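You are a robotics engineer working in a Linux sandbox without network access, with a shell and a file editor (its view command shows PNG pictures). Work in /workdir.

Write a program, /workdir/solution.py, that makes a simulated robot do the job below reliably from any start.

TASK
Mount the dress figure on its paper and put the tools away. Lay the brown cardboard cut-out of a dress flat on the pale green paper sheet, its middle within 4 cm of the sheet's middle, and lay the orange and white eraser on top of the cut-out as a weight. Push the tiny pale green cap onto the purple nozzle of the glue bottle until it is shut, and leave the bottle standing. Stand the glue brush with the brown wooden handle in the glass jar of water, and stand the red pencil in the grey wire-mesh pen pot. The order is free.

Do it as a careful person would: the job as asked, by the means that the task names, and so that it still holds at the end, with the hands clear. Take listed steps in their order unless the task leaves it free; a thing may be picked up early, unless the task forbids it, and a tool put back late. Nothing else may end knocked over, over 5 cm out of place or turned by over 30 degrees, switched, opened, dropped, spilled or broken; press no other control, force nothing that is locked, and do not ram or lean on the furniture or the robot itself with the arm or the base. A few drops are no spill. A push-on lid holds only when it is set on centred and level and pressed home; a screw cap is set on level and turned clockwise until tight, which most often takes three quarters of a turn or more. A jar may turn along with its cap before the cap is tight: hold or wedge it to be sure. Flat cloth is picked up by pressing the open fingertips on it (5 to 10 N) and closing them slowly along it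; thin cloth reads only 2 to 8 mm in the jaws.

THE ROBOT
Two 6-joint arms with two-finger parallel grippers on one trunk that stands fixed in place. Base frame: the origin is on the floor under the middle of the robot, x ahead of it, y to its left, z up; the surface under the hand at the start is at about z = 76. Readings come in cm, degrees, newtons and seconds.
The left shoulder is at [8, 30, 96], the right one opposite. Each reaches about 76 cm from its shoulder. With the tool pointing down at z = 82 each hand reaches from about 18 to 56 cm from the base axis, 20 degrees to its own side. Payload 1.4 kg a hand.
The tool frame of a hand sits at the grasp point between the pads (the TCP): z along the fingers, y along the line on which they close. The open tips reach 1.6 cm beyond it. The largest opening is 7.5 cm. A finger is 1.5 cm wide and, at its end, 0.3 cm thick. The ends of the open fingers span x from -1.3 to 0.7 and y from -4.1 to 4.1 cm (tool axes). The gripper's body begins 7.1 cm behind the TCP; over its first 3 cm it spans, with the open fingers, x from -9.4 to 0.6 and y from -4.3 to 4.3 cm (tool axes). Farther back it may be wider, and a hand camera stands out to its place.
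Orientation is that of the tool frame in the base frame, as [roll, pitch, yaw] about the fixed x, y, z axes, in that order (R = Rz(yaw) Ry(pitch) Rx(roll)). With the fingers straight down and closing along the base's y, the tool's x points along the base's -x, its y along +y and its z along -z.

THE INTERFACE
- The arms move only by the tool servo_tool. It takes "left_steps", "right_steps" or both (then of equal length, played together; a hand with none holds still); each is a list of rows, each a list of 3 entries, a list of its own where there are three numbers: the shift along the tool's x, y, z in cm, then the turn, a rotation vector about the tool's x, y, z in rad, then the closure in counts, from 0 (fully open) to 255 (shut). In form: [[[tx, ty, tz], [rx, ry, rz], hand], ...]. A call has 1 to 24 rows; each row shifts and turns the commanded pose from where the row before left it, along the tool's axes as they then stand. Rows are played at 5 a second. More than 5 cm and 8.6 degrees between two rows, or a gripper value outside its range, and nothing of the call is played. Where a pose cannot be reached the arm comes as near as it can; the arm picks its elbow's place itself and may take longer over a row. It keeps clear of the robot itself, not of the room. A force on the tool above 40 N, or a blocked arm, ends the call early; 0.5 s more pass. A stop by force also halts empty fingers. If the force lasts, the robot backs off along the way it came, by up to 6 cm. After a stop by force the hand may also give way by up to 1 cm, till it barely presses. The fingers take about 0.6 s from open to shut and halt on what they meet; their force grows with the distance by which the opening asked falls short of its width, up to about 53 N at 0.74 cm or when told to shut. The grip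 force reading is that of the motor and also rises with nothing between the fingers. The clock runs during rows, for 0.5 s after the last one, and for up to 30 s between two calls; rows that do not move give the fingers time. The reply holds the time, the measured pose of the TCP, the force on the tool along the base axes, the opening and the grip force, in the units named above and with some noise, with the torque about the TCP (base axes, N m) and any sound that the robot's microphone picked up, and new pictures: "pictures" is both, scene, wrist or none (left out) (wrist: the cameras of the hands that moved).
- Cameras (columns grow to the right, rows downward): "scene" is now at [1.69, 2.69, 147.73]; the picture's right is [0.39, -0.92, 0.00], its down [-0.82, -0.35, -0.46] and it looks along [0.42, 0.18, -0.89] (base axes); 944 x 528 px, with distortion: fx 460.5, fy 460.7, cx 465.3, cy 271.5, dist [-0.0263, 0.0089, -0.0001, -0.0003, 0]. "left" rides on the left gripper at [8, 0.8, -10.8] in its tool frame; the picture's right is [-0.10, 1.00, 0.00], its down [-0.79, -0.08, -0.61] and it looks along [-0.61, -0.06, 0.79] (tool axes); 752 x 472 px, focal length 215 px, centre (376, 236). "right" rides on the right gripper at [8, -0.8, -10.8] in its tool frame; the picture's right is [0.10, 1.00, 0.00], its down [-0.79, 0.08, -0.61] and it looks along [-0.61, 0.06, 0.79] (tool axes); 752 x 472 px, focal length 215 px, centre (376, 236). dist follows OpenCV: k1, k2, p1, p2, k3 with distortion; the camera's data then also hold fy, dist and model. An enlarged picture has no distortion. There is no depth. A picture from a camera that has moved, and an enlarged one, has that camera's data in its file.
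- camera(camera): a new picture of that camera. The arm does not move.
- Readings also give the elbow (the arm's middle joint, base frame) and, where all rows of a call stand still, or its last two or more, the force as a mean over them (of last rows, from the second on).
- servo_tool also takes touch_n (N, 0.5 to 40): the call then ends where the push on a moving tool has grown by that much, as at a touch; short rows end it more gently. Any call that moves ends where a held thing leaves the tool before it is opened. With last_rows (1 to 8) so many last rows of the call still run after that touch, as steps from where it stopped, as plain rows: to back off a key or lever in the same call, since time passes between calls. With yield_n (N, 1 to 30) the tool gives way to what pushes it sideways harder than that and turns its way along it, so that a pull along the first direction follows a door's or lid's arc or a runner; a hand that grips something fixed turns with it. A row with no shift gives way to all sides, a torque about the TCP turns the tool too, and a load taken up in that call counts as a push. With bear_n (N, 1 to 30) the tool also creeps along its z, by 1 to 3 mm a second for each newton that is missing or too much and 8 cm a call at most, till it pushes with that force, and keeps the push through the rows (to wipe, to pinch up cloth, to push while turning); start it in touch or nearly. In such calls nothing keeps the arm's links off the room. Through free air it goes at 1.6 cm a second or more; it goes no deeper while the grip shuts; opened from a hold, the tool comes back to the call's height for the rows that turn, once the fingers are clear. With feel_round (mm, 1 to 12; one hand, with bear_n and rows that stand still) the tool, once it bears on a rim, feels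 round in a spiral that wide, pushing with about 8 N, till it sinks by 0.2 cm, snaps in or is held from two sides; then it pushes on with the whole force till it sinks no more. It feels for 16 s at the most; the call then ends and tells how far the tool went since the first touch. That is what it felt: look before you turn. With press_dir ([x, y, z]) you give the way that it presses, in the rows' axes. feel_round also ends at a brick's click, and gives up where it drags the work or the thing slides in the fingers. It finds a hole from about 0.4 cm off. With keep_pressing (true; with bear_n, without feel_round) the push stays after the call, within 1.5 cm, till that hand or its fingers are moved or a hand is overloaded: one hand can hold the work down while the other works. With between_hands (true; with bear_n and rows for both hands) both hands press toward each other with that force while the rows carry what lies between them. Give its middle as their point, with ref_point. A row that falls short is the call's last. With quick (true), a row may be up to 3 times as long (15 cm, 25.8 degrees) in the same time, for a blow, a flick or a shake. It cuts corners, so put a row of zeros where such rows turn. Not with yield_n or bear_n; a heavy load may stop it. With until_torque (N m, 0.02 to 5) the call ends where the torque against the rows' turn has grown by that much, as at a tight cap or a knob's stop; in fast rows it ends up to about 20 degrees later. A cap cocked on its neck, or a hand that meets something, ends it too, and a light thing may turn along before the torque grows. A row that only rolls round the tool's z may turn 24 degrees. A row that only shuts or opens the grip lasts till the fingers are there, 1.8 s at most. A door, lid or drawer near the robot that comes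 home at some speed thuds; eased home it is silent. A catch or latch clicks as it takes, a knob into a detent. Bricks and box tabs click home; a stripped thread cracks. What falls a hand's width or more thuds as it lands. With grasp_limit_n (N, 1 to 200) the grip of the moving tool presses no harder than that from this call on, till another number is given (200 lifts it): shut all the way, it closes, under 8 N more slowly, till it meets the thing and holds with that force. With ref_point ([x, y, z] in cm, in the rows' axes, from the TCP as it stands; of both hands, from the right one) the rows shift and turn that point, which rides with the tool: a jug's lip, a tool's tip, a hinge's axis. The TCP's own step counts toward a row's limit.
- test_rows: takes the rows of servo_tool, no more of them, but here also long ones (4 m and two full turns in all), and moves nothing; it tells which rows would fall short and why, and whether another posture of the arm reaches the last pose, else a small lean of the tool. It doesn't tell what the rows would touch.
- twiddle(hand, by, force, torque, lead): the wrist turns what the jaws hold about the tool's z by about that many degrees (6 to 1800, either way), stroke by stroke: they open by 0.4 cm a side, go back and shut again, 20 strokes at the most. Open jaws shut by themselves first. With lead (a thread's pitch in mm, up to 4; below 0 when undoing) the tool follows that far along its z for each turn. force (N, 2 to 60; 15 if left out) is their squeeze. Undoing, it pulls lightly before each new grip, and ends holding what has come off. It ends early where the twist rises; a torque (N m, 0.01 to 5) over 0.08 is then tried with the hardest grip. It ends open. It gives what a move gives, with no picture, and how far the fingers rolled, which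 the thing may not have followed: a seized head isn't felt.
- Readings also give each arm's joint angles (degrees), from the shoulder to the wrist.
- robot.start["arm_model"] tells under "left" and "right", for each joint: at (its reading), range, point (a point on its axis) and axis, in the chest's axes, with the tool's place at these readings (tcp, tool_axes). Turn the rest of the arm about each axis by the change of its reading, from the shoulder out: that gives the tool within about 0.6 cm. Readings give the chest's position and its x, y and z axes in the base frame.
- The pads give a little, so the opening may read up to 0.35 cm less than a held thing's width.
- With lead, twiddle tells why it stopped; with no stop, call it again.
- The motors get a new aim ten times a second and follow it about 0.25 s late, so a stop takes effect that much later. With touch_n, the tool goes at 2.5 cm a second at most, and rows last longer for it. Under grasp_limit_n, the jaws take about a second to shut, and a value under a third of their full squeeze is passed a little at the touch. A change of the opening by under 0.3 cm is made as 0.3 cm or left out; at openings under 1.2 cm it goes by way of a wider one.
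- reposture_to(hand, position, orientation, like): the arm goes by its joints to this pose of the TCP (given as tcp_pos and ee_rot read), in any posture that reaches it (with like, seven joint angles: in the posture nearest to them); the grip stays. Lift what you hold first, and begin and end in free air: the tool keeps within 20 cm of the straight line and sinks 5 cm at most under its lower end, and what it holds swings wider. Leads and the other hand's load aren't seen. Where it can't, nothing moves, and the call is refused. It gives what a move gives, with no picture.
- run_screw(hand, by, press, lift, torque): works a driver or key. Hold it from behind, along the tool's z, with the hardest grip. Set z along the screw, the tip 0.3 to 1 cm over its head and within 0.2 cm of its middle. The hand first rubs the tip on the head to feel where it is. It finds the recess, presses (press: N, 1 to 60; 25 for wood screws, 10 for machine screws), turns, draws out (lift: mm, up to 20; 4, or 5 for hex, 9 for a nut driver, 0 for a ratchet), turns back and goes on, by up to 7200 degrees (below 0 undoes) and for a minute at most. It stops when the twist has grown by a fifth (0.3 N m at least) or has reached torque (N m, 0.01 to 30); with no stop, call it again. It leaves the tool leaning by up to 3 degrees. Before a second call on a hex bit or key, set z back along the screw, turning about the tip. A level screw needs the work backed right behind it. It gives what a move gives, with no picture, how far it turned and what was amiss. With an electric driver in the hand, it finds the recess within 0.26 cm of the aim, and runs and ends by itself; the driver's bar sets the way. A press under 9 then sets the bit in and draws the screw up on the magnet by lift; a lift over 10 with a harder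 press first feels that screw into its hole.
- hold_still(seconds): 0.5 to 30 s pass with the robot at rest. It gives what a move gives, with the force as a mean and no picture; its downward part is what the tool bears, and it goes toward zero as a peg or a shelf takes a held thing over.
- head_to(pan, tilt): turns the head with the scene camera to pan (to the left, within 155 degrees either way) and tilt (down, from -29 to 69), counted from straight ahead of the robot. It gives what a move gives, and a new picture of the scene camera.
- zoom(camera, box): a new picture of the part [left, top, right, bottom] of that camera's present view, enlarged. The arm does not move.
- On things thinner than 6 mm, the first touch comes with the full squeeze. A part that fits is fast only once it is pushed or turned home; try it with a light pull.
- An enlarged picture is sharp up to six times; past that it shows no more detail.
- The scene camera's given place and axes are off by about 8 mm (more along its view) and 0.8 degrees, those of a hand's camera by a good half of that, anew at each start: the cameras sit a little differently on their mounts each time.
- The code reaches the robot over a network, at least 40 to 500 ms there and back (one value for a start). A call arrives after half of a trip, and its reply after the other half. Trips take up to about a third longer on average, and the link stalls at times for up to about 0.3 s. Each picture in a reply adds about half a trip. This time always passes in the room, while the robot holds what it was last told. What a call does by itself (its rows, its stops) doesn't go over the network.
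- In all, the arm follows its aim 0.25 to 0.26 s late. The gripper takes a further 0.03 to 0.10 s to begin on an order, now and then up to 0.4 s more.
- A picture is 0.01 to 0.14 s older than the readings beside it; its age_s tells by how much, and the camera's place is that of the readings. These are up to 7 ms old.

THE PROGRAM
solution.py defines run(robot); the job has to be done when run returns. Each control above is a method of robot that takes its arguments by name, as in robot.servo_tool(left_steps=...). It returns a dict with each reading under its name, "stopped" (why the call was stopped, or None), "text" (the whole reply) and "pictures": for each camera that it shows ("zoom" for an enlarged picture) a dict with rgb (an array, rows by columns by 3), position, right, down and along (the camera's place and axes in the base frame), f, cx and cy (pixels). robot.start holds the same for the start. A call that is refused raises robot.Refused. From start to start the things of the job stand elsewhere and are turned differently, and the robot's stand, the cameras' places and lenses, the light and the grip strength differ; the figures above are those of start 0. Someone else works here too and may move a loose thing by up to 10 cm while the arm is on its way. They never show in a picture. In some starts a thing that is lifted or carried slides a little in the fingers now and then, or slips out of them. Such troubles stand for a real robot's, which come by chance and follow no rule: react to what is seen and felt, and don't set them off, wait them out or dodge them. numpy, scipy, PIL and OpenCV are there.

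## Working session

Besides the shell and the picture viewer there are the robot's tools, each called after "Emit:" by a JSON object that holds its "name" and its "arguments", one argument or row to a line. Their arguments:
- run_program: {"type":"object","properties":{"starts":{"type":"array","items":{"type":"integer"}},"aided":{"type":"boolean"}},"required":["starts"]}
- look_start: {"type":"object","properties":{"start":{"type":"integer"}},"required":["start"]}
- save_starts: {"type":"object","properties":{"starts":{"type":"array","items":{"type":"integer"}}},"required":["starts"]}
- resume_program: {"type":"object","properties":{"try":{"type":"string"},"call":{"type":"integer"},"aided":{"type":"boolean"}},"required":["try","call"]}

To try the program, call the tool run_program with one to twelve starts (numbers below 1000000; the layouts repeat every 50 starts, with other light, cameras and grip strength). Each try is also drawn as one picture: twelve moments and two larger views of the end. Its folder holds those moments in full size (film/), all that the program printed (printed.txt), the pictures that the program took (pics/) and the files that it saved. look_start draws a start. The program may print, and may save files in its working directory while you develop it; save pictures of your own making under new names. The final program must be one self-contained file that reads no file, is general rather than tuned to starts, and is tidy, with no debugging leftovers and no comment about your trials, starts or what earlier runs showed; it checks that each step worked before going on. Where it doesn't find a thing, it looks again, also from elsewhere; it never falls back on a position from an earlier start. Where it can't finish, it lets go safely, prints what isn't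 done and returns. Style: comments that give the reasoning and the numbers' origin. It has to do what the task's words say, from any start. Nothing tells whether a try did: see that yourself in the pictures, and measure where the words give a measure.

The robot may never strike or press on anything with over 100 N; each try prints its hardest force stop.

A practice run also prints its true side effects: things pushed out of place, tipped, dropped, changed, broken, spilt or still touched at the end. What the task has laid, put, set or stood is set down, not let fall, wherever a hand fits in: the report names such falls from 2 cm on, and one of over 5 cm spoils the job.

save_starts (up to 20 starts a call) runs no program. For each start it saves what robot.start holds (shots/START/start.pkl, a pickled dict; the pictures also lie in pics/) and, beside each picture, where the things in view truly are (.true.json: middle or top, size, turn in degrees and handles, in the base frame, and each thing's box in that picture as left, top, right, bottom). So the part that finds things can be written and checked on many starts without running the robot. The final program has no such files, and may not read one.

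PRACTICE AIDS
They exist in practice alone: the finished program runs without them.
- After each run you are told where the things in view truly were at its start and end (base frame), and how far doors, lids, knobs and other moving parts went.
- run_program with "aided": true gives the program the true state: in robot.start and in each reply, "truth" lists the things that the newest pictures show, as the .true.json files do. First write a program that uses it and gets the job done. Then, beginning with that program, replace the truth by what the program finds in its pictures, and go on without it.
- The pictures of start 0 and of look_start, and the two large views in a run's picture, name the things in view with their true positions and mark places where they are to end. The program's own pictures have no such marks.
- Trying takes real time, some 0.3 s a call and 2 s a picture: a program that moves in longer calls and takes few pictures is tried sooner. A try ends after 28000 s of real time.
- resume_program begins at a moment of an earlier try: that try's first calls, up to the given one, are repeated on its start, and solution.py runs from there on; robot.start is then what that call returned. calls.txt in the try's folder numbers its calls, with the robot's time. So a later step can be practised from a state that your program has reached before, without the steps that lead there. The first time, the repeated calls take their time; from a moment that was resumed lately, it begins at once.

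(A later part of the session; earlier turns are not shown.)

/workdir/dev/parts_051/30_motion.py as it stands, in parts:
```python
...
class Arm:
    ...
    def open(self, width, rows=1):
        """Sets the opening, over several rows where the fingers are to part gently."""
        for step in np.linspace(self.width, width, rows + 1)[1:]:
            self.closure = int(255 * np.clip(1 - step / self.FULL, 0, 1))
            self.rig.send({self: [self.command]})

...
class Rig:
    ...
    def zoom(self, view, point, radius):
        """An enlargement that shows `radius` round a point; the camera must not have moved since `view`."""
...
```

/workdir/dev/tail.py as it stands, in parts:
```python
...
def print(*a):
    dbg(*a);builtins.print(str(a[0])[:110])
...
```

```bash
cd /workdir; cat > /tmp/m.py <<'E'
from PIL import Image
r='runs/053_start529/pics/'
fs=['135_right','136_zoom','156_right','157_zoom','171_right','172_zoom']
M=Image.new('RGB',(1400,1320))
for i,f in enumerate(fs):
    im=Image.open(r+f+'.png'); print(f,im.size); im.thumbnail((700,440)); M.paste(im,((i%2)*700,(i//2)*440))
M.save('/tmp/m529.png')
E
python3 /tmp/m.py; cat dev/parts/40_scout.py
```

```text
135_right (752, 472)
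136_zoom (752, 472)
156_right (752, 472)
157_zoom (752, 472)
171_right (752, 472)
172_zoom (752, 472)


# ---------------------------------------------------------------- keeping track of the things

def best_fit(shape, views, guesses, last):
    """Fits each guess (p, R, moves) to the three views that show it best.

    All views vote for the winner; a near tie goes to the one that lies like the `last` attitude.
    Returns its scores, with a loose and with a close outline, and its pose.
    """
    def scores(p, R):
        return np.array([shape.score(view, p, R, shape.step)[0] for view in views])

    def clearest(p, R):
        return [views[k] for k in np.argsort(-scores(p, R))[:3]]

    fits = [(*shape.refine(clearest(p, R), p, R, moves, [shape.step]), moves) for p, R, moves in guesses]
    alike = [0 if last is None else abs(R[:, 0] @ last[:, 0]) for _, R, _ in fits]
    p, R, moves = fits[np.argmax([scores(p, R).sum() for p, R, _ in fits] + 0.05 * np.array(alike))]
    clear, loose = clearest(p, R), np.sort(scores(p, R))[-3:].mean()
    p, R = shape.refine(clear, p, R, moves, [shape.step / 2, shape.step / 4])
    return loose, np.mean([shape.score(view, p, R, shape.step / 2) for view in clear]), p, R


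def leanings(stick, views):
    """Guesses for a stick in its vessel: one end on the bottom, the shaft within the rim."""
    shape, (_, depth, radius) = stick.shape, stick.vessel.shape.bulk[0]
    inner = radius - 0.8
    yaw, back, side, out = grid(YAWS, np.array([-0.5, 0.1, 0.5, 1]) * inner, [-1.5, 0, 1.5], [0, inner / 2, inner])
    foot = apply(turn(2, yaw), np.column_stack([-back, side, np.full(len(yaw), 0.5)]))
    down = unit(foot - out[:, None] * heading(yaw) - depth * UP)
    across = unit(np.cross(UP, down))
    p, R = stick.vessel.p + foot - shape.bulk[0][1] * down, np.stack([down, across, np.cross(down, across)], -1)
    scores = sum(shape.score(view, p, R, shape.step) for view in views)
    return [(p[k], R[k], np.diag([0.3, 0.3, 0, 0.03, 0.03, 0])[[0, 1, 3, 4]]) for k in np.argsort(-scores)[:3]]


class Scout:
    """Looks for the things, and looks again before and after they are handled."""

    # Postures of the right arm, in degrees; the left one mirrors them. Those of the sweep show
    # the table from many sides and turn each joint widely, which the calibration needs.
    RAISED, PARKED = rad([0, 24, 78, 76, 0, 0]), rad([-75, 18, 81, 81, 0, 0])
    SWEEP = rad([[35, 5, 100, 62, 40, 30], [-15, 8, 108, 80, -35, 50], [32, -5, 112, 64, 20, -85],
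                 [5, 25, 85, 25, -30, -40], [-5, 50, 30, 80, 5, -70]])
    AREA = np.array([40.0, 0.0]), 62.0      # a circle round all that the arms reach
    DIM = 0.55                              # with more obscurity, half of a held stick is hidden
    MOVED = 13.0                            # a loose thing may be moved by 10 cm

    def __init__(self, rig, things):
        self.rig, self.things = rig, things
        self.scene, self.sweeps = None, 0

    def posture(self, arm, q):
        return q * ([-1, 1, 1, 1, -1, -1] if arm.side == "left" else 1) + arm.offset

    def park(self):
        """Swings the empty arms out to their sides, clear of each other and of the head's view."""
        for arm in self.rig.arms:
            q = self.posture(arm, self.PARKED)
            if np.abs(arm.q - q).max() > rad(5):
                arm.travel(Space(arm, self.things, arm.width), q)
            if not arm.anchored:
                arm.anchor()

    def sweep(self):
        """Pictures from both hands, taken from farther out each time; it ends with the arms parked."""
        rig, views = self.rig, []

        def go(q):
            rig.send({arm: arm.commands(self.posture(arm, q), 1.0) for arm in rig.arms}, rest=1)

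        # Later sweeps keep higher, as a stick may stand in its vessel by then.
        outward = rad([-12 * (self.sweeps % 3), -6 * min(self.sweeps, 1), 0, 0, 0, 0])
        self.sweeps += 1
        go(self.RAISED)
        for q in self.SWEEP:
            go(q + outward)
            views += [rig.look(arm) for arm in rig.arms]
        go(self.PARKED)
        return views

    def peek(self, arm, point):
        """A picture from low down that shows 10 cm in under the robot's plate, round a point."""
        space = Space(arm, self.things, arm.width)
        q = np.random.default_rng(0).uniform(arm.chain.low, arm.chain.high, (200000, 6))
        p, R = arm.chain.pose(q)
        eye = p + apply(R, arm.mount[0])
        sight = apply(inverse(R @ arm.mount[1]), unit(point - eye))
        under = (PLATE_LEVELS[0] - TABLE) * (eye[:, 0] - EDGE) / np.maximum(eye[:, 2] - PLATE_LEVELS[0], 1)
        good = (under > 10) & (sight[:, 2] > 0.8) & (sight[:, 1] < -0.25)      # the fingers fill the lower half
        q, distance = q[good], norm(point - eye[good])
        cost = np.where(space.gaps(q)[1] > TABLE + 10, distance + 10 * space.strain(q), np.inf)
        if not np.isfinite(cost).any():
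            return []
        arm.travel(space, q[cost.argmin()])
        view = self.rig.look(arm)
        self.park()
        return [view]

    def calibrate(self):
        """Fits arms and cameras to each other, and returns the pictures that it took for that."""
        rig, views = self.rig, []
        for _ in range(3):
            views += self.sweep()
            picture = rig.robot.head_to(pan=0, tilt=58)["pictures"]["scene"]
            scene = rig.view(picture)
            rig.calibration.set_reference(scene, camera_pose(picture))
            if rig.calibration.fit(views) >= 30:        # twice the unknowns of an arm
                self.scene = scene
                return views
        raise Trouble("the cameras' pictures do not agree")

    def review(self):
        """Brings all poses up to date: by the head where that will do, else with the hands' cameras too."""
        views = self.calibrate() if self.scene is None else []
        self.park()
        if not views:
            self.scene = self.rig.look()
        for thing in self.things:
            if thing.p is not None and thing.score(self.scene) < thing.shown - 0.12:
                # From one side, a stick that leans looks like one that lies.
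                if not self.spot(thing, [self.scene], [] if thing.vessel else [self.scene], thing.p, self.MOVED):
                    thing.p = None
        for _ in range(2):
            lost = [thing for thing in self.things if thing.p is None and not thing.fast]
            if lost:
                views = [self.scene] + (views or self.sweep())
                for thing in lost:
                    any(self.spot(thing, views, sources, *self.AREA) for sources in (views[:1], views[1:]))
                for thing in lost:
                    if thing.name == "sheet" and thing.p is not None and thing.p[0] < EDGE + 5:
                        low = [view for arm in self.rig.arms for view in self.peek(arm, thing.p)]
                        self.spot(thing, views + low, views[:1] + low, thing.p, self.MOVED)
                views = []
        for thing in self.things:
            if thing.p is not None:
                thing.shown = thing.score(self.scene)

    def guesses(self, thing, shape, views, sources, middle, radius):
        """Likely poses: the last one, or those in its vessel, and what the sources show where nothing else stands."""
        standing = [other for other in self.things if other is not thing and other.standing]
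        found = [(p, R, shape.slides) for view in sources for p, R in shape.search(view, middle, radius)
                 if shape.flat or all(norm(p - other.p) > other.shape.reach for other in standing)]
        if thing.vessel:
            return found + (leanings(thing, views) if thing.vessel.p is not None else [])
        return found + ([(thing.p, thing.R, shape.slides)] if thing.p is not None and shape is thing.shape else [])

    def spot(self, thing, views, *search):
        """Takes over the best fit that is a clear sighting; less will do where the thing is expected."""
        fits = []
        for shape in thing.shapes:
            guesses = self.guesses(thing, shape, views, *search)
            if guesses:
                loose, close, p, R = best_fit(shape, views, guesses, thing.R)
                expected = abs(R[2, 0]) > 0.7 if thing.vessel else thing.p is not None and norm(p - thing.p) < 1.2
                # Over the robot's plate the head sees the table only from 2.5 cm beyond its edge.
                bare = np.mean((p + shape.edges[0].points @ R.T)[:, 0] > EDGE + 2.5)
                share = max(bare, 0.75) if not expected else 0.8 if thing.vessel else 0.65 * max(bare, 0.4)
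                if loose >= share * shape.sure:
                    if shape.symmetry == np.pi and thing.R is not None and R[:, 0] @ thing.R[:, 0] < 0:
                        R = R @ turn(2, np.pi)      # it looks the same, and a planned hold stays good
                    # One picture hardly tells an upright cap from a fallen one, so the last shape has a lead.
                    fits.append((close + 0.05 * (shape is thing.shape), shape, p, R))
        if fits:
            _, thing.shape, thing.p, thing.R = max(fits, key=lambda fit: fit[0])
        return bool(fits)

    def past(self, arm, view):
        """A picture of the head's without the part that the arm covers now."""
        centres, radii = Space(arm, [], arm.width).spheres(arm.q)
        return view.veiled(centres, radii + 1.0)

    def make_way(self, space, near, blindness):
        """Takes the arm to a clear, high posture close to `near`, where `blindness` of the postures is least."""
        q = near + np.random.default_rng(0).normal(0, rad([35, 20, 25, 20, 30, 15]), (2000, 6))
        q = q[np.isfinite(space.strain(q)) & (space.chain.pose(q)[0][:, 0] > 2 * EDGE)]     # clear of the other arm
        low = ramp(space.gaps(q)[1], Space.FLOOR, Space.FLOOR - 5)
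        cost = 8 * blindness(q) + space.strain(q) + 8 * low + 2 * norm(q - near)
        space.arm.travel(space, q[cost.argmin()], 0.7)

    def refind(self, thing, space):
        """Moves the arm out of the way and looks round a thing's last place with the head; tells if it is seen."""
        around = thing.p + np.vstack([reach * heading(YAWS) for reach in (2, 10)])
        self.make_way(space, space.arm.q, lambda q: space.hidden(q, around))
        self.scene, thing.shown = self.past(space.arm, self.rig.look()), np.inf
        return self.spot(thing, [self.scene], [self.scene], thing.p, self.MOVED)

    def remains(self, thing, arm):
        """How much of the outline that the head saw of a thing it sees still; NaN if the arm hides too much."""
        before, now = (thing.score(self.past(arm, view)) for view in (self.scene, self.rig.look()))
        return now / before if before > 0.15 else np.nan

    def measure(self, thing, arm):
        """With the hand above a thing: measures it anew, or at least makes sure that it has stayed.

        A hand's camera sees too little of the sheet, and takes shadows for glass or mesh.
        """
        if thing.shape.edges[0].colour not in ("sheet", "grey"):
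            view, before, small = self.rig.look(arm), thing.p, thing.shape.reach < 3
            if small:
                view = self.rig.zoom(view, thing.p + thing.shape.cores[0], 4)
            if self.spot(thing, [view], [view] if small else [], before, 2.5):
                # A glancing view tells the distance badly, as a slight error in height makes a large one there.
                sight = unit(thing.p + thing.shape.cores[0] - view.p)
                level = unit(sight * [1, 1, 0])
                thing.p = thing.p + level * ((before - thing.p) @ level) * ramp(np.arccos(-sight[2]), rad(55), rad(70))
                thing.shown = thing.score(self.scene)
                return True
        return self.remains(thing, arm) > 0.7

    def slid(self, thing, arm, hold):
        """The new hold if a stick has pivoted between the pads or slid along itself, else None.

        The hand's camera lies in the plane of both motions, so the head has to help.
        """
        if not thing.shape.stick or Space(arm, [], arm.width).obscurity(arm.q, hold) > self.DIM:
            return None
        p, R = arm.pose
        # Without enlargement a shaded stick is too thin to show its colour.
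        views = self.rig.look(arm), self.past(arm, self.rig.zoom(self.scene, p + R @ hold.p, 12))
        pivot, shift = grid(rad(np.arange(-45, 46, 1.5)), np.arange(-4, 4.1, 0.5))
        axis, pads = hold.R[:, 0], 0.8 * UP
        holds = Poses(pads + apply(turn(1, pivot), hold.p - pads + np.outer(shift, axis)), turn(1, pivot) @ hold.R)
        places = Poses(p + apply(R, holds.p), R @ holds.R)
        hand, head = (thing.shape.shaft_score(view, places) for view in views)
        scores = head + 0.5 * hand - 0.03 * np.abs(shift)       # only the ends tell a shift, and they are faint
        best = scores.argmax()
        near = np.all([norm(holds.p - hold.p + tip * (holds.R[..., 0] - axis)) < 1.1 for tip in (-9, 9)], 0)
        return holds[best] if head[best] > 0.25 and scores[best] > scores[near].max() + 0.08 else None

    def printed_side(self, eraser):
        """For an eraser on its edge, a direction to the side of its print, whose strokes darken a tenth of the sleeve.

        In the enlargement a stroke is some 3 pixels wide, and at least 8 % less red than the orange round it.
        """
        view = self.rig.zoom(self.scene, eraser.p, 4)
        sleeve = ndimage.binary_erosion(ndimage.binary_closing(view.colour("orange") > 0.5, iterations=6), iterations=8)
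        red = np.log(blur(np.float32(view.rgb[..., 0]), 1.2) + 8)
        strokes = sleeve & (ndimage.grey_closing(red, 13) - red > 0.08)
        return (view.p - eraser.p) * (1 if strokes.sum() > 0.03 * sleeve.sum() else -1)

    def room(self):
        """A function that tells how far points are from anything but bare table, in the head's last picture."""
        x, y = np.meshgrid(np.arange(0, 100, 0.5), np.arange(-80, 80, 0.5))
        bare = sample(self.scene.colour("bare"), self.scene.project(np.stack([x, y, 0 * x + TABLE], -1))) > 0.5
        distance = np.float32(0.5 * ndimage.distance_transform_edt(bare))
        return lambda points: sample(distance, 2 * (points[..., :2] + [0, 80]))
```

View /tmp/m529.png

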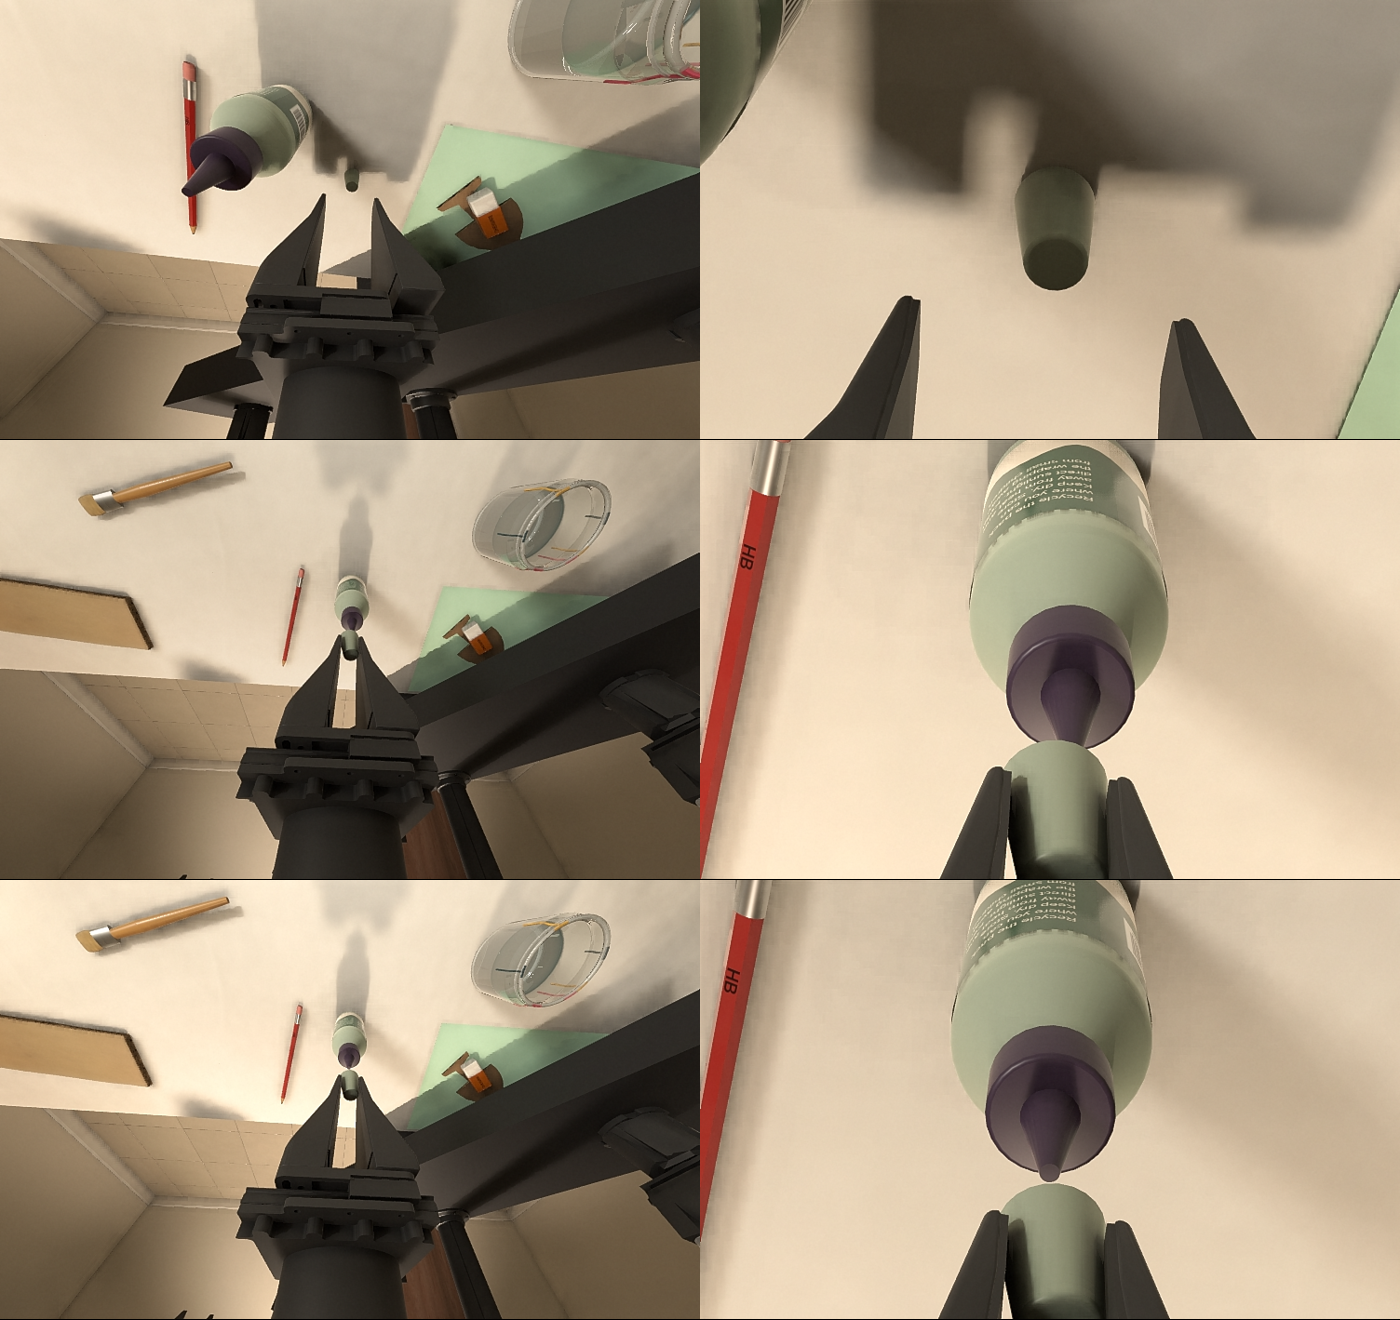

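```bash
cd /workdir; cat dev/parts/30_motion.py; cat dev/x_hook.py; cat dev/build.sh; cat dev/tail.py | head -80
```

```text
# ---------------------------------------------------------------- moving the arms

class Arm:
    """One arm. `motors` are its readings; `q` and `pose` are corrected by the calibration.

    Each joint acts as a spring toward its command, against dry friction. So a command is put
    ahead by the joint's play in the direction of travel, and further ahead to make a force.
    """

    PLAY = rad([0.2, 0.65, 0.4, 0.3, 0.35, 0.3])            # measured by reversing each joint
    STICKY = [(1, rad(0.7)), (0, rad(0.35)), (2, rad(0.5))]     # joints, and the least moves that they follow
    STIFFNESS = np.array([8e3, 8e3, 8e3, 1e3, 1e3, 1e3])    # N cm per radian, measured by pressing on the table
    FULL = 7.5                                              # the largest opening

    def __init__(self, rig, side):
        start = rig.robot.start
        self.rig, self.side = rig, side
        self.nominal = Chain(start, side)                           # as the robot reckons
        self.chain, self.offset = Chain(start, side), np.zeros(6)   # as calibrated
        self.motors = self.command = self.nominal.read(start, side)
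        p, R = self.nominal.pose(self.motors)
        eye, axes = camera_pose(start["pictures"][side])
        self.mount = R.T @ (eye - p), R.T @ axes
        self.closure, self.anchored = 0, False

    @property
    def q(self):
        return self.motors + self.offset

    @property
    def pose(self):
        return self.chain.pose(self.q)

    @property
    def width(self):
        return self.rig.reply[self.side + "_width"]

    def commands(self, path, pace):
        """One command for each row along the joint waypoints, eased in and out.

        At pace 1 a row is 4 cm or 7 degrees (the limits are 5 cm and 8.6 degrees).
        """
        path = np.vstack([self.motors, np.reshape(path, (-1, 6)) - self.offset])
        dense = np.vstack([path[:1]] + [np.linspace(a, b, 13)[1:] for a, b in zip(path, path[1:])])
        p, R = self.chain.pose(dense)
        turns = np.maximum(norm(rotvec(inverse(R[:-1]) @ R[1:])), np.abs(np.diff(dense, axis=0)).max(1))
        length = np.r_[0, np.cumsum(np.maximum(norm(np.diff(p, axis=0)) / 4, turns / rad(7)) / pace + 1e-9)]
        shares = np.r_[0.45, np.ones(int(length[-1] + 0.2)), 0.6, 0.25]
        marks = np.r_[0, np.cumsum(shares)] / shares.sum() * length[-1]
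        aims = np.column_stack([np.interp(marks, length, joint) for joint in dense.T])
        commands, lead = [], np.zeros(6)        # a joint that is to stand still is left slack, so that it cannot jerk
        for before, aim in zip(aims, aims[1:]):
            pull = np.clip(np.abs(aim - before) / rad(0.05), 0, 1)
            lead = lead + pull * (self.PLAY * np.sign(aim - before) - lead)
            commands.append(aim + lead)
        return commands

    def rows(self, commands):
        """The rows that lead through the commands; a step too long for one row is split."""
        chain = [self.command]
        for command in commands:
            (a, b), (A, B) = self.chain.pose(np.array([chain[-1], command]))
            count = 1 + int(max(norm(b - a) / 4.8, norm(rotvec(A.T @ B)) / rad(8.3)))
            chain += list(np.linspace(chain[-1], command, count + 1)[1:])
        p, R = self.chain.pose(np.array(chain))
        shifts, turns = apply(inverse(R[:-1]), np.diff(p, axis=0)), rotvec(inverse(R[:-1]) @ R[1:])
        return [[shift.tolist(), turned.tolist(), self.closure] for shift, turned in zip(shifts, turns)]

    def anchor(self):
        """Gives the command as a whole pose: rows are relative, and each stop sets it anew, by a little."""
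        p, R = self.nominal.pose(self.command)
        self.rig.call(self.rig.robot.reposture_to, hand=self.side, position=p.tolist(),
                      orientation=Rotation.from_matrix(R).as_euler("xyz", degrees=True).tolist(),
                      like=list(self.rig.reply[self.side + "_joint angles"]))
        self.anchored = True

    def travel(self, space, q, pace=1.0):
        self.rig.send({self: self.commands(space.route(self.q, q), pace)}, rest=1)

    def reach(self, p, R):
        q = self.chain.solve(p, R)
        if not np.isfinite(q).all():
            raise Trouble("the arm cannot reach along its way")
        return q

    def slide(self, goal, R=None, pace=0.4):
        """Moves the TCP in a straight line, at the attitude R or else the present one."""
        p, now = self.pose
        line = np.linspace(p, goal, 2 + int(norm(goal - p) / 1.5))[1:]
        self.rig.send({self: self.commands(self.reach(line, now if R is None else R), pace)})

    def inch(self, goal, R=None, pace=0.3):
        """A short, exact move. A heavy joint that would move too little to break free is left alone,
        and the lighter ones make up for it, which turns the tool by a degree or two.
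        """
        q, free = self.reach(goal, self.pose[1] if R is None else R), np.array([1, 1, 1, 1, 1, 0])
        for joint, least in self.STICKY:
            if abs(q[joint] - self.q[joint]) < least:
                q[joint], free[joint] = self.q[joint], 0
                J = self.chain.jacobian(q)[:3] * free
                q += J.T @ np.linalg.solve(J @ J.T + 25 * np.eye(3), goal - self.chain.pose(q)[0])
        self.rig.send({self: self.commands(q, pace)})

    def settle(self, goal, across, upward):
        """Trims what friction leaves of the TCP's error, till it is within the two tolerances."""
        for _ in range(4):
            miss = goal - self.pose[0]
            if abs(miss[2]) > upward:
                self.inch(goal)
            elif norm(miss[:2]) > across:
                self.inch(goal - miss[2] * UP)

    def lead(self, force):
        """How far each joint's command must be ahead for the tool to push with a force."""
        return force @ self.chain.jacobian(self.q)[:3] / self.STIFFNESS

    def bear(self, force):
        """Makes the hand, where it is, bear down with this force."""
        self.rig.send({self: list(np.linspace(self.command, self.motors + self.lead(-force * UP), 5)[1:])})

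    def touch_down(self, goal, R, beyond=1.6):
        """Lowers to `goal` and on by up to `beyond` till the hand meets something, and bears on that with 4 N.

        A step is what 2 N bend the arm by, but no less than friction leaves; lagging by one is a touch.
        """
        step = np.clip(self.chain.jacobian(self.q)[2] @ self.lead(2 * UP), 0.3, 0.4)
        for depth in np.arange(step, beyond + step / 2, step):
            self.slide(goal - depth * UP, R, 0.12)
            if self.pose[0][2] > goal[2] - depth + 0.9 * step:
                return self.bear(4)

    def lift_off(self):
        """Rises from a touch to 0.5 to 2 mm above it. Friction swallows such small moves, so the aim creeps on.

        The joints are left leaning downward on their friction, so that nothing wedges the hand further up.
        """
        (p, R), aim = self.pose, 0.08
        for _ in range(8):
            rise = self.pose[0][2] - p[2]
            if not 0.05 < rise < 0.2:
                self.slide(p + aim * UP, R, 0.1)
                aim += 0.04 * np.sign(0.12 - rise)
        self.bear(1)

    def push(self, q, force):
        """Presses straight down with `force` from the posture q, or till the robot stops it, then lets up."""
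        pressed = q - self.offset + self.lead(-force * UP)
        with contextlib.suppress(Trouble):
            self.rig.send({self: list(np.linspace(self.command, pressed, 9)[1:])}, rest=2)
        self.bear(0)

    def open(self, width, rows=1):
        """Sets the opening, over several rows where the fingers are to part gently."""
        for step in np.linspace(self.width, width, rows + 1)[1:]:
            self.closure = int(255 * np.clip(1 - step / self.FULL, 0, 1))
            self.rig.send({self: [self.command]})

    def shut(self, squeeze):
        self.closure = 255
        self.rig.send({self: [self.command]}, rest=3, grasp_limit_n=squeeze)


class Rig:
    """The robot with its calibration: plays commands and takes pictures."""

    def __init__(self, robot):
        self.robot, self.reply, self.heard = robot, robot.start, []
        self.arms = [Arm(self, "left"), Arm(self, "right")]
        self.eye = np.array(robot.start["pictures"]["scene"]["position"])
        self.calibration = Calibration(self.arms)

    def note(self, reply):
        self.reply = reply
        self.heard.append(reply.get("heard") or "")
        for arm in self.arms:
            arm.motors = arm.nominal.read(reply, arm.side)

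    def call(self, move, **arguments):
        """Makes a move and notes its readings; a move that is refused or cut short is trouble."""
        try:
            self.note(move(**arguments))
        except self.robot.Refused as refusal:
            raise Trouble(refusal) from None
        if self.reply["stopped"] or "out of reach" in self.reply["text"]:
            for arm in self.arms:       # the robot has put its commands back to where the arms are
                arm.command, arm.anchored = arm.motors, False
            raise Trouble(self.reply["stopped"] or "a pose was out of reach")

    def send(self, commands, rest=0, **options):
        """Plays each arm's commands, all arms together, then `rest` still rows."""
        rows = {arm: arm.rows(own) for arm, own in commands.items()}
        count = max(map(len, rows.values())) + rest
        for arm, own in rows.items():
            own += [[[0, 0, 0], [0, 0, 0], arm.closure]] * (count - len(own))
        for part in np.array_split(np.arange(count), -(-count // 24)):
            steps = {arm.side + "_steps": own[part[0]:part[-1] + 1] for arm, own in rows.items()}
            self.call(self.robot.servo_tool, **steps, **options)
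        for arm, own in commands.items():
            arm.command = own[-1]

    def view(self, picture, arm=None, white=None):
        if arm:
            return View(picture, lambda view: self.calibration.hand_camera_pose(arm, view.motors + view.sag),
                        arm, white)
        given = camera_pose(picture)
        return View(picture, lambda view: self.calibration.scene_pose(given), white=white)

    def look(self, arm=None):
        """A picture from an arm's hand, or else from the head."""
        camera = arm.side if arm else "scene"
        return self.view(self.robot.camera(camera=camera)["pictures"][camera], arm)

    def zoom(self, view, point, radius):
        """An enlargement that shows `radius` round a point; the camera must not have moved since `view`."""
        half = np.clip(view.f[0] * radius / norm(point - view.p), view.size[1] / 12, view.size[1] / 2)
        half = half * view.size / view.size[1]
        middle = np.clip(view.project(point), half, view.size - half)
        reply = self.robot.zoom(camera=view.arm.side if view.arm else "scene",
                                box=np.rint(np.r_[middle - half, middle + half]).astype(int).tolist())
        return self.view(reply["pictures"]["zoom"], view.arm, view.white)

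_init=Job.__init__
def _i(s,r):
    r.start["pictures"]={c:r.camera(camera=c)["pictures"][c] for c in("left","right","scene")};_init(s,r);[a.anchor() for a in s.rig.arms];s.things[4].laid=True;s.steps=s.steps[:2]
Job.__init__=_i
_wrap(LayFlat,'leave',lambda r,s,arm,tool:print('left',_true('eraser')) or builtins.print(_true('eraser'),tool.R[:,2],tool.p))
_wrap(Job,'pick',lambda r,s,st,arm,h:builtins.print('picked',_true('eraser'),arm.width,arm.pose[0]))
#!/bin/bash
cd /workdir; cat dev/parts/*.py dev/rec.py dev/tail.py > solution.py; python3 -c "import ast;ast.parse(open('solution.py').read())"

import time,builtins,traceback
NAME={'sheet':'green paper sheet','cut-out':'cardboard dress cut-out','eraser':'eraser','pencil':'pencil','brush':'glue brush','cap':'glue bottle cap','bottle':'glue bottle','jar':'brush water jar','pot':'pen pot'}
_dbg=open('debug.txt','w');_rob=[]
def dbg(*a): builtins.print(len(_rob[0].log)-1,*a,file=_dbg,flush=True)
def print(*a):
    dbg(*a);builtins.print(str(a[0])[:110])
def _true(name):
    for n,k,x in _rob[0].log[::-1]:
        for t in x.get('truth',[]):
            if t['name']==NAME.get(name): return t['centre'],t.get('yaw'),t.get('tilt')
def _wrap(owner,name,after):
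    f=getattr(owner,name) if owner else globals()[name]
    def g(*a,**k):
        r=f(*a,**k)
        try: after(r,*a)
        except Exception as e: dbg('dbgerr',name,e)
        return r
    setattr(owner,name,g) if owner else globals().__setitem__(name,g)
_last=[0]
_wrap(None,'best_fit',lambda r,*a:_last.append(f'{r[0]:.2f}/{r[1]:.2f} {r[2]}'))
def _spot(r,s,t,v,*a):
    dbg('   spot',t.name+'*'*(t.shape is not t.shapes[0]),'hand' if len(v)==1 and v[0].arm else len(v),r,*_last[1:],_true(t.name));del _last[1:]
_wrap(Scout,'spot',_spot)
_wrap(Scout,'remains',lambda r,s,t,arm:dbg('   remains',t.name,round(float(r),2)))
def _slid(r,s,t,arm,h):
    if not t.shape.stick: return
    p,R=arm.pose;c=_true(t.name);n=r or h
    dbg('  SLID' if r else '  noslid',t.name,f'obsc {Space(arm,[],arm.width).obscurity(arm.q,h):.2f}',c and p+R@n.p-c[0],r and (r.p-h.p,round(float(np.degrees(rotvec(r.R@h.R.T))[1]))))
_wrap(Scout,'slid',_slid)
for _c in (CapBottle,StandIn): _wrap(_c,'set_down',lambda r,s,arm,tool:r or dbg('  NOT DOWN',s.thing.name,arm.pose[0]-tool.p))
_wrap(Scout,'measure',lambda r,s,t,arm:dbg('  measure',t.name,r))
_wrap(Step,'plan',lambda r,s,a:dbg(' plan',type(s).__name__,s.thing.name,round(float(r[0]),1),r[1] and r[1].side))
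_wrap(None,'plan_rake',lambda r,s,*a:dbg(' drag',s.thing.name,round(float(r[0]),1),r[1] and r[1].side,r[1] and np.diff(tool_at(s.thing.pose,r[2]).p[[0,-1]],axis=0)))
_wrap(Arm,'lift_off',lambda r,s:dbg('  lift_off',s.pose[0]))
_wrap(Scout,'make_way',lambda r,s,sp,*a:dbg('  make_way',sp.arm.pose[0]))
def _held(tag):
    def f(r,job,step,*a):
        _,arm,hold=job.held;p,R=arm.pose
        dbg(tag,step.thing.name,arm.side[0],f'tilt{np.degrees(np.arccos(-R[2,2])):.0f} w{arm.width}','bel',p+R@hold.p,'true',_true(step.thing.name),'tgt',step.target and (step.target.p,_true(step.target.name)))
    return f
_wrap(Job,'pick',_held('lifted'));_wrap(Job,'bring',_held('over'))
def run(robot):
    np.set_printoptions(suppress=True,precision=2,linewidth=200)
    robot=Rec(robot);_rob.append(robot)
    try: Job(robot).do()
    except Exception: builtins.print(traceback.format_exc()[-600:]);dbg(traceback.format_exc())
    import resource;dbg('peak MB',resource.getrusage(resource.RUSAGE_SELF).ru_maxrss>>10)
```

```bash
cd /workdir; cat dev/parts/25_see.py; cat dev/rerun.py
```

```text
# ---------------------------------------------------------------- finding things

class Edge:
    """Points on the border of a patch of one colour, with their outward normals.

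    An edge that faces away from the camera is seen `rise` higher (the top of a side wall).
    `depth` is how far inward from each point the patch has its middle.
    """

    def __init__(self, colour, weight, points, normals, depth, rise=0.0):
        self.colour, self.weight, self.rise = colour, weight, rise
        self.points, self.normals = np.float32(points), np.float32(normals)
        self.depth = np.float32(np.broadcast_to(depth, len(points)))


def slab(colour, profile, low, high, count):
    """The edge of a flat thing, symmetric about its x axis; `profile` lists (x, half width)."""
    half = np.array(profile, float)
    loop = np.vstack([half, half[::-1] * [1, -1], half[:1]])
    length = np.r_[0, np.cumsum(norm(np.diff(loop, axis=0)))]
    at = (np.arange(count) + 0.5) / count * length[-1]
    here, ahead = (np.column_stack([np.interp(s, length, c) for c in loop.T] + [np.full(count, low)])
                   for s in (at, at + 0.01))
    return Edge(colour, 1.0, here, unit(np.cross(UP, ahead - here)), half[:, 1].max() / 2, high - low)


def sleeve(colour, x, y, z):
    """The edges of a block's sleeve, by its half sizes. Its ends are open, so only their top edges show."""
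    along, side = grid(np.linspace(-x, x, 17)[1::2], [-1, 1])
    across, way = grid(np.linspace(-y, y, 9)[1::2], [-1, 1])
    return [Edge(colour, 2, np.column_stack([along, y * side, 0 * side - z]), np.outer(side, [0, 1, 0]), y / 2, 2 * z),
            Edge(colour, 1, np.column_stack([x * way, across, 0 * way + z]), np.outer(way, [1, 0, 0]), y / 2)]


def arc(colour, weight, x, radius, middle, half=80, count=7, outward=1, depth=9.0, lip=0.0):
    """Part of a circle round a thing's x axis; angles are degrees from the side facing the camera.

    `lip` leans the normals along the axis, so that the edge also shows from the side.
    """
    out = turn(0, rad(middle + np.linspace(-half, half, count))) @ UP
    return Edge(colour, weight, radius * out + [x, 0, 0], unit(outward * out + [lip, 0, 0]), min(radius, depth))


def flanks(colour, weight, profile, count):
    """The two side lines of a round thing; `profile` lists (x, radius)."""
    stations, radii = np.transpose(profile)
    x, side = grid(np.linspace(stations[0], stations[-1], 2 * count + 1)[1::2], [-1, 1])
    radius = np.interp(x, stations, radii)
    return Edge(colour, weight, np.column_stack([x, radius * side, 0 * x]), np.outer(side, [0, 1, 0]), radius)


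def end(colour, weight, x, outward):
    return Edge(colour, weight, [[x, 0, 0]], [[outward, 0, 0]], 1.0)


def cap_edges(x):
    """The cap, a cone 2.3 cm long, with its open rim at x."""
    rim, top = (x, 0.75), (x + 2.3, 0.52)
    return [flanks("mint", 1, [rim, top], 4), arc("mint", 0.8, *rim, 0, lip=-0.7), arc("mint", 0.8, *top, 180, lip=0.7)]


class Shape:
    """What a thing looks like. Its x axis is its long one; round things spin on it to face a camera.

    On the table it has the attitude `rest`, its origin `level` above the top, and looks the same again
    after a turn by `symmetry` (0: any turn). The first edge's colour shows `core` above its origin,
    or `ring` to one side of that where something may lie on it.
    `bulk` lists cylinders (from x, to x, radius) that hold it. A score of `sure` is a clear sighting.
    """

    def __init__(self, edges, bulk, sure, symmetry=0.0, flat=False, rest=np.eye(3), level=0.0,
                 core=0.0, ring=0.0, step=0.5):
        self.edges, self.bulk, self.sure, self.flat = edges, bulk, sure, flat
        self.symmetry, self.rest, self.level, self.step = symmetry, rest, level, step
        self.cores = core * UP + np.unique(ring * heading(rad(np.arange(0, 360, 45))), axis=0)
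        self.reach = max(norm((edge.points @ rest.T)[:, :2]).max() for edge in edges)
        self.stick = not flat and self.reach > 6
        self.turns = np.arange(0, symmetry, min(1.3 * step / self.reach, 0.3)) if symmetry else np.zeros(1)
        self.slides = np.diag([1, 1, 1, 1, 1, 1 / self.reach])[[0, 1, 5] if symmetry else [0, 1]]

    def score(self, view, p, R, gap):
        """For each pose, the share of the outline that shows as a step in colour (1: all of it)."""
        p = np.reshape(p, (-1, 3))
        eye, R = view.p - p, np.broadcast_to(R, (len(p), 3, 3))
        if not self.flat:
            side = unit(np.cross(eye, R[..., 0])) * np.copysign(1, np.sum(eye * R[..., 0], -1, keepdims=True))
            R = np.stack([R[..., 0], side, np.cross(R[..., 0], side)], -1)
        axes, origin = np.float32(inverse(R) @ view.R), np.float32(-eye @ view.R)[:, None]
        total = 0.0
        for edge in self.edges:
            points, normals = edge.points @ axes + origin, edge.normals @ axes
            if edge.rise:
                points += edge.rise * axes[:, 2:] * (np.sum(points * normals, -1, keepdims=True) > 0)
            pairs = np.stack([points - np.minimum(gap, edge.depth)[:, None] * normals, points + gap * normals])
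            inner, outer = sample(view.colour(edge.colour), view.image(pairs), np.nan)
            step = np.nan_to_num(inner - outer)
            soft = 0.08 if edge.colour == "grey" else 0.4      # glass and mesh are faint
            # Of the sheet only a corner may show: then it is where it plainly is not that tells its long side.
            missing = 0.7 * (inner < 0.2) if edge.colour == "sheet" else 0
            total = total + edge.weight * np.mean((1 + soft) * step / (np.abs(step) + soft) - missing, -1)
        return total / sum(edge.weight for edge in self.edges)

    def shaft_score(self, view, places):
        """The score of a held stick, which the arm's sag may put up to 0.6 cm to either side.

        One that points at the camera would fit any spot of its colour, and so does not count.
        """
        across = np.cross(unit(places.p - view.p), places.R[..., 0])
        scores = [self.score(view, places.p + off * unit(across), places.R, 0.4) - 0.2 * off**2
                  for off in np.linspace(-0.6, 0.6, 7)]
        return np.max(scores, 0) * ramp(norm(across), 0.1, 0.4)

    def search(self, view, middle, radius, count=3):
        """The likeliest poses on the table within `radius` of `middle`, from one picture."""
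        x, y = grid(*[np.arange(-radius, radius, self.step)] * 2)
        p = np.column_stack([x + middle[0], y + middle[1], np.full(len(x), TABLE + self.level)])
        shown = np.any(sample(view.colour(self.edges[0].colour), view.project(p[:, None] + self.cores)) > 0.3, 1)
        p, Rs = p[shown & (np.hypot(x, y) < radius)], turn(2, self.turns) @ self.rest
        scores = np.array([self.score(view, p, R, self.step) for R in Rs] if len(p) else [[]])
        found = []
        while len(found) < count and scores.size and scores.max() > min(0.25, 0.7 * self.sure):
            k, i = np.unravel_index(scores.argmax(), scores.shape)
            found.append((p[i], Rs[k]))
            scores[:, norm(p - p[i]) < 3] = 0
        return found

    def refine(self, views, p, R, moves, gaps):
        """Climbs the score over `moves` (rows of shift and turn for a step of 1 cm), ever finer."""
        steps = np.transpose(grid(*[[0, -1, 1]] * len(moves))) @ moves
        for gap in gaps:
            for size in (gap, gap / 2, gap / 4):
                for _ in range(5):
                    ps, Rs = p + size * steps[:, :3], rot(size * steps[:, 3:]) @ R
                    best = sum(self.score(view, ps, Rs, gap) for view in views).argmax()
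                    p, R = ps[best], Rs[best]
                    if best == 0:
                        break
        return p, R


# Sizes in cm, measured on enlarged pictures.
UPRIGHT = turn(1, -np.pi / 2)
DRESS = [(-8.6, 2.4), (-8.2, 2.35), (-7.65, 0.65), (-3.95, 0.65), (-3.8, 3.35), (-1.5, 3.25), (0.3, 2.7),
         (1.75, 1.95), (2.85, 1.3), (4.5, 1.65), (6.2, 2.2), (6.95, 0.6), (8.0, 0.75), (8.6, 0.3)]
SHEET = 14.75, 10.5                     # half its length and width
SEAT, TIP = 10.9, 12.8                  # the heights of the shut cap's rim and of the nozzle's tip
BOTTLE = [flanks("purple", 1, [(9.3, 1.12), (10.5, 1.1)], 3), arc("purple", 1, 9.3, 1.12, 0),
          flanks("label", 0.8, [(2, 1.95), (6, 1.95)], 4)]
BOTTLE_BULK = [(0, 8.5, 2.0), (8.5, 10.5, 1.2), (10.5, 13.1, 0.6)]
SHAPES = {
    "sheet": Shape([slab("sheet", [(-SHEET[0], SHEET[1]), SHEET], 0.1, 0.1, 80)], [], 0.25, np.pi, True,
                   ring=10.0, step=1.5),
    "cut-out": Shape([slab("brown", DRESS, 0.2, 0.3, 56)], [], 0.55, 2 * np.pi, True, core=0.3, step=0.6),
    # Only the orange sleeve stands out; the white end juts 2.3 cm from one of its ends.
    "eraser": Shape(sleeve("orange", 1.9, 1.1, 0.6), [(-4.2, 4.2, 1.0)], 0.5, np.pi, True,
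                    level=0.6, core=0.6, step=0.4),
    "pencil": Shape([flanks("red", 1, [(-6.7, 0.39), (6.7, 0.39)], 12), end("red", 0.1, -6.7, -1),
                     end("red", 0.1, 6.7, 1)], [(-8.8, 8.8, 0.4)], 0.6, np.pi, level=0.4),
    "brush": Shape([flanks("brown", 1, [(-9.2, 0.2), (-1, 0.55), (2, 0.58), (4.8, 0.48)], 10),
                    flanks("brown", 0.3, [(7.1, 0.85), (9.2, 0.9)], 2), end("brown", 0.1, -9.2, -1),
                    end("brown", 0.1, 4.8, 1), end("brown", 0.1, 7.1, -1), end("brown", 0.1, 9.2, 1)],
                   [(-9.2, 9.2, 0.7)], 0.65, 2 * np.pi, level=0.6),
    "cap": Shape(cap_edges(0), [(0, 2.3, 0.75)], 0.65, rest=UPRIGHT, core=1.2, step=0.3),
    "fallen cap": Shape(cap_edges(0), [(0, 2.3, 0.75)], 0.76, 2 * np.pi, rest=turn(1, 0.1), level=0.75, step=0.3),
    "bottle": Shape(BOTTLE + [arc("purple", 0.7, 10.5, 1.1, 180),
                              flanks("purple", 0.5, [(11.6, 0.33), (TIP, 0.17)], 3)],
                    BOTTLE_BULK, 0.42, rest=UPRIGHT, core=10.0, step=0.4),
    "shut bottle": Shape(BOTTLE + cap_edges(SEAT), BOTTLE_BULK, 0.42, rest=UPRIGHT, core=10.2, ring=0.9, step=0.3),
    # The jar shows by the water in it, which stands 4.4 cm high, and by its rim.
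    "jar": Shape([arc("grey", 1.5, 4.4, 3.2, 180, count=11), arc("grey", 0.7, 4.4, 3.2, 0, 50),
                  flanks("grey", 0.7, [(0.6, 3.3), (4.4, 3.3)], 4), arc("grey", 0.7, 0.4, 3.2, 0),
                  arc("grey", 1, 8.7, 3.3, 180, count=11, depth=0.2),
                  arc("grey", 0.7, 8.5, 2.9, 180, 60, outward=-1, depth=0.2)],
                 [(0, 8.8, 3.5)], 0.47, rest=UPRIGHT, core=4.4, step=0.4),
    "pot": Shape([arc("grey", 1, 0.8, 4.1, 180), arc("grey", 1, 0.1, 4.15, 0),
                  flanks("grey", 1, [(1, 4.1), (9, 4.1)], 5), arc("grey", 1, 9.6, 4.15, 180, count=11, depth=0.2),
                  arc("grey", 1, 9.0, 3.8, 180, 60, outward=-1, depth=0.2),
                  arc("grey", 1, 9.4, 3.65, 0, 60, outward=-1, depth=0.2)],
                 [(0, 9.8, 4.1)], 0.5, rest=UPRIGHT, core=0.5, step=0.4),
}


class Thing:
    """A thing of the job, the shapes that it may take, and its shape and pose as last seen (None: lost)."""

    def __init__(self, *names):
        self.name, self.shapes = names[0], [SHAPES[name] for name in names]
        self.shape, self.p, self.R = self.shapes[0], None, None
        self.shown = np.inf             # its score in the head's picture when it was last found
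        self.laid = False               # set down by a hand since it was last gripped, and not let fall
        self.vessel = None              # what it has been stood in
        self.fast = False               # snapped onto another thing, and so no longer followed

    @property
    def pose(self):
        return Poses(self.p, self.R)

    @property
    def standing(self):
        return self.p is not None and self.shape.rest is UPRIGHT

    def at(self, x):
        return self.p + x * self.R[:, 0]

    def score(self, view):
        return self.shape.score(view, self.p, self.R, 0.5)[0]
# replays a logged try through the code that ran it: env=rerun(run); hook; env['go']()
import pickle,os,sys,numpy as np
class End(BaseException): pass
class Play:
    class Refused(Exception): pass
    def __init__(s,log,stop): s.log=log;s.i=0;s.start=log[0][2];s.stop=stop or len(log)-1
    def __getattr__(s,n):
        def f(**k):
            if s.i>=s.stop: raise End
            s.i+=1;assert s.log[s.i][0]==n,(s.i,n,s.log[s.i][0]);return s.log[s.i][2]
        return f
def rerun(run,stop=None,src=None):
    np.set_printoptions(suppress=True,precision=2,linewidth=200)
    d=f'/workdir/runs/{run}';env={};s=src or open(d+'/solution.py').read().split('import pickle\nclass Rec')[0];exec(compile(s,'sol','exec'),env)
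    rob=env['rob']=Play(pickle.load(open(d+'/log.pkl','rb')),stop);job=env['job']=env['Job'](rob)
    def go():
        try: job.do()
        except End: pass
    env['go']=go;return env
```

```bash
cd /workdir; cat > solution.py <<'E'
def run(robot):
    s=robot.start
    print(s.get('text','')[:900])
    r=robot.camera(camera='right')
    for t in r.get('truth',[]):
        if 'bottle' in t['name']: print({k:v for k,v in t.items() if k!='box'})
    import numpy as np
    z=robot.zoom(camera='right',box=[316,150,436,260])
    robot.camera(camera='scene')
E
```

```text
(no output)
```

Emit:
{"name": "resume_program", "arguments": {
  "try": "053_start529",
  "call": 138,
  "aided": true
}}

```text
start 529: the program ran to its end; ended at 297 s after 3 calls; force stops 0; side effects: glue bottle/cap is still touched; picture: runs/054_start529/film.png
truly, at the start (base frame, cm): cardboard dress cut-out middle [21.9, -42.9, 76.2], turned -147.0 degrees; green paper sheet middle [12.0, -21.9, 76.2], its own corners [[14.6, -3.9, 76.1], [-5.7, -25.4, 77.0], [9.6, -39.7, 77.4], [29.9, -18.4, 76.1]], 100% lying open; eraser middle [40.4, -49.0, 76.6], turned -130.0 degrees; glue bottle middle [37.8, -8.1, 82.4], turned -159.0 degrees; glue brush middle [59.8, 1.2, 76.6], turned 61.0 degrees; brush water jar middle [32.0, -26.7, 80.4], turned -57.0 degrees; pencil middle [39.7, 2.6, 76.4], turned 120.0 degrees; pen pot middle [43.7, -36.1, 80.9], turned 39.0 degrees; glue bottle cap middle [30.4, -9.2, 77.1], turned -135.0 degrees; cardboard base middle [63.5, 28.2, 76.5], turned -45.0 degrees; photo frame middle [70.1, -25.5, 76.5], turned -135.0 degrees; masking tape roll middle [67.2, -10.6, 76.9], turned -135.0 degrees; printer print key middle [77.2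, -47.7, 79.1], slid to -0.0 (shut 0.0, open 0.2); printer cord middle [71.1, -58.9, 76.5]; ruler middle [29.3, -71.8, 76.1], turned -136.0 degrees; lake photo middle [79.9, 14.1, 76.1], its own corners [[78.0, 19.6, 76.0], [74.1, 14.6, 76.0], [81.8, 8.6, 76.0], [85.7, 13.7, 76.0]], 100% lying open
truly, at the end (base frame, cm): cardboard dress cut-out middle [14.4, -19.3, 76.2], turned 106.0 degrees; green paper sheet middle [12.0, -21.7, 76.1], its own corners [[14.6, -3.8, 76.1], [-5.8, -25.2, 77.0], [9.5, -39.6, 77.4], [29.8, -18.2, 76.2]], 100% lying open; eraser middle [18.9, -18.8, 76.9], turned 3.0 degrees; glue bottle middle [37.9, -8.1, 82.4], turned -159.0 degrees; glue brush middle [59.8, 1.2, 76.6], turned 61.0 degrees; brush water jar middle [32.0, -26.7, 80.4], turned -57.0 degrees; pencil middle [39.7, 2.6, 76.4], turned 120.0 degrees; pen pot middle [43.7, -36.1, 80.9], turned 39.0 degrees; glue bottle cap middle [38.5, -8.2, 90.0], turned -139.0 degrees; masking tape roll middle [67.2, -10.6, 76.9], turned -135.0 degrees; photo frame middle [70.1, -25.5, 76.5], turned -135.0 degrees
truly, parts that move: printer print key slides from 0 (shut) to 2 (open) mm: -0 at the start, -0 to -0 on the way, -0 at the end; printer lid turns from 0 (shut) to 105 (open) degrees: -0 at the start, -0 to -0 on the way, -0 at the end; glue gun switch slides from 0 (shut) to 7 (open) mm: 0 at the start, 0 to 0 on the way, 0 at the end; glue gun stand turns from 0 (shut) to 95 (open) degrees: 0.2 at the start, 0.2 to 0.2 on the way, 0.2 at the end; glue gun trigger slides from 0 (shut) to 11 (open) mm: -0 at the start, -0 to -0 on the way, -0 at the end
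clock: 296.2
left_tcp_pos: [13.73, 59.68, 99.33]
left_ee_rot: [179.7, -0.2, -104.6]
left_wrist_force: [0.4, -1.0, 0.3]
left_ft_torque: [0.01, 0.02, -0.02]
left_width: 7.49
left_gripper_force: 0.0
left_joint angles: [-75.2, 17.7, 0.0, 81.0, 81.5, 90.3, 0.1]
left_elbow: [8.6, 39.71, 121.1]
right_tcp_pos: [38.36, -6.86, 91.2]
right_ee_rot: [-174.7, 0.7, -44.8]
right_wrist_force: [3.8, 4.6, 6.6]
right_ft_torque: [-0.01, 0.15, 0.03]
right_width: 1.28
right_gripper_force: 27.2
right_joint angles: [41.5, 23.1, 0.0, 92.2, 59.3, 88.9, -93.6]
right_elbow: [15.3, -21.78, 120.3]
right joints allow a turn about the tool's z of: [220.0, -20.0]
chest position: [0.0, 0.0, 96.0]
chest axes: [[1.0, 0.0, 0.0001], [0.0, 1.0, 0.0], [-0.0001, 0.0, 1.0]]
head pan, tilt: [-0.1, 58.0]
{'name': 'glue bottle', 'centre': [37.9, -8.1, 82.4], 'size': [3.9, 3.9, 12.8], 'yaw': -159.0, 'tilt': 0, 'foot_top_z': [76.0, 88.8]}
{'name': 'glue bottle cap', 'centre': [38.5, -8.2, 90.0], 'size': [1.5, 1.5, 2.3], 'yaw': -139.0, 'tilt': 5, 'foot_top_z': [88.7, 91.2]}
```

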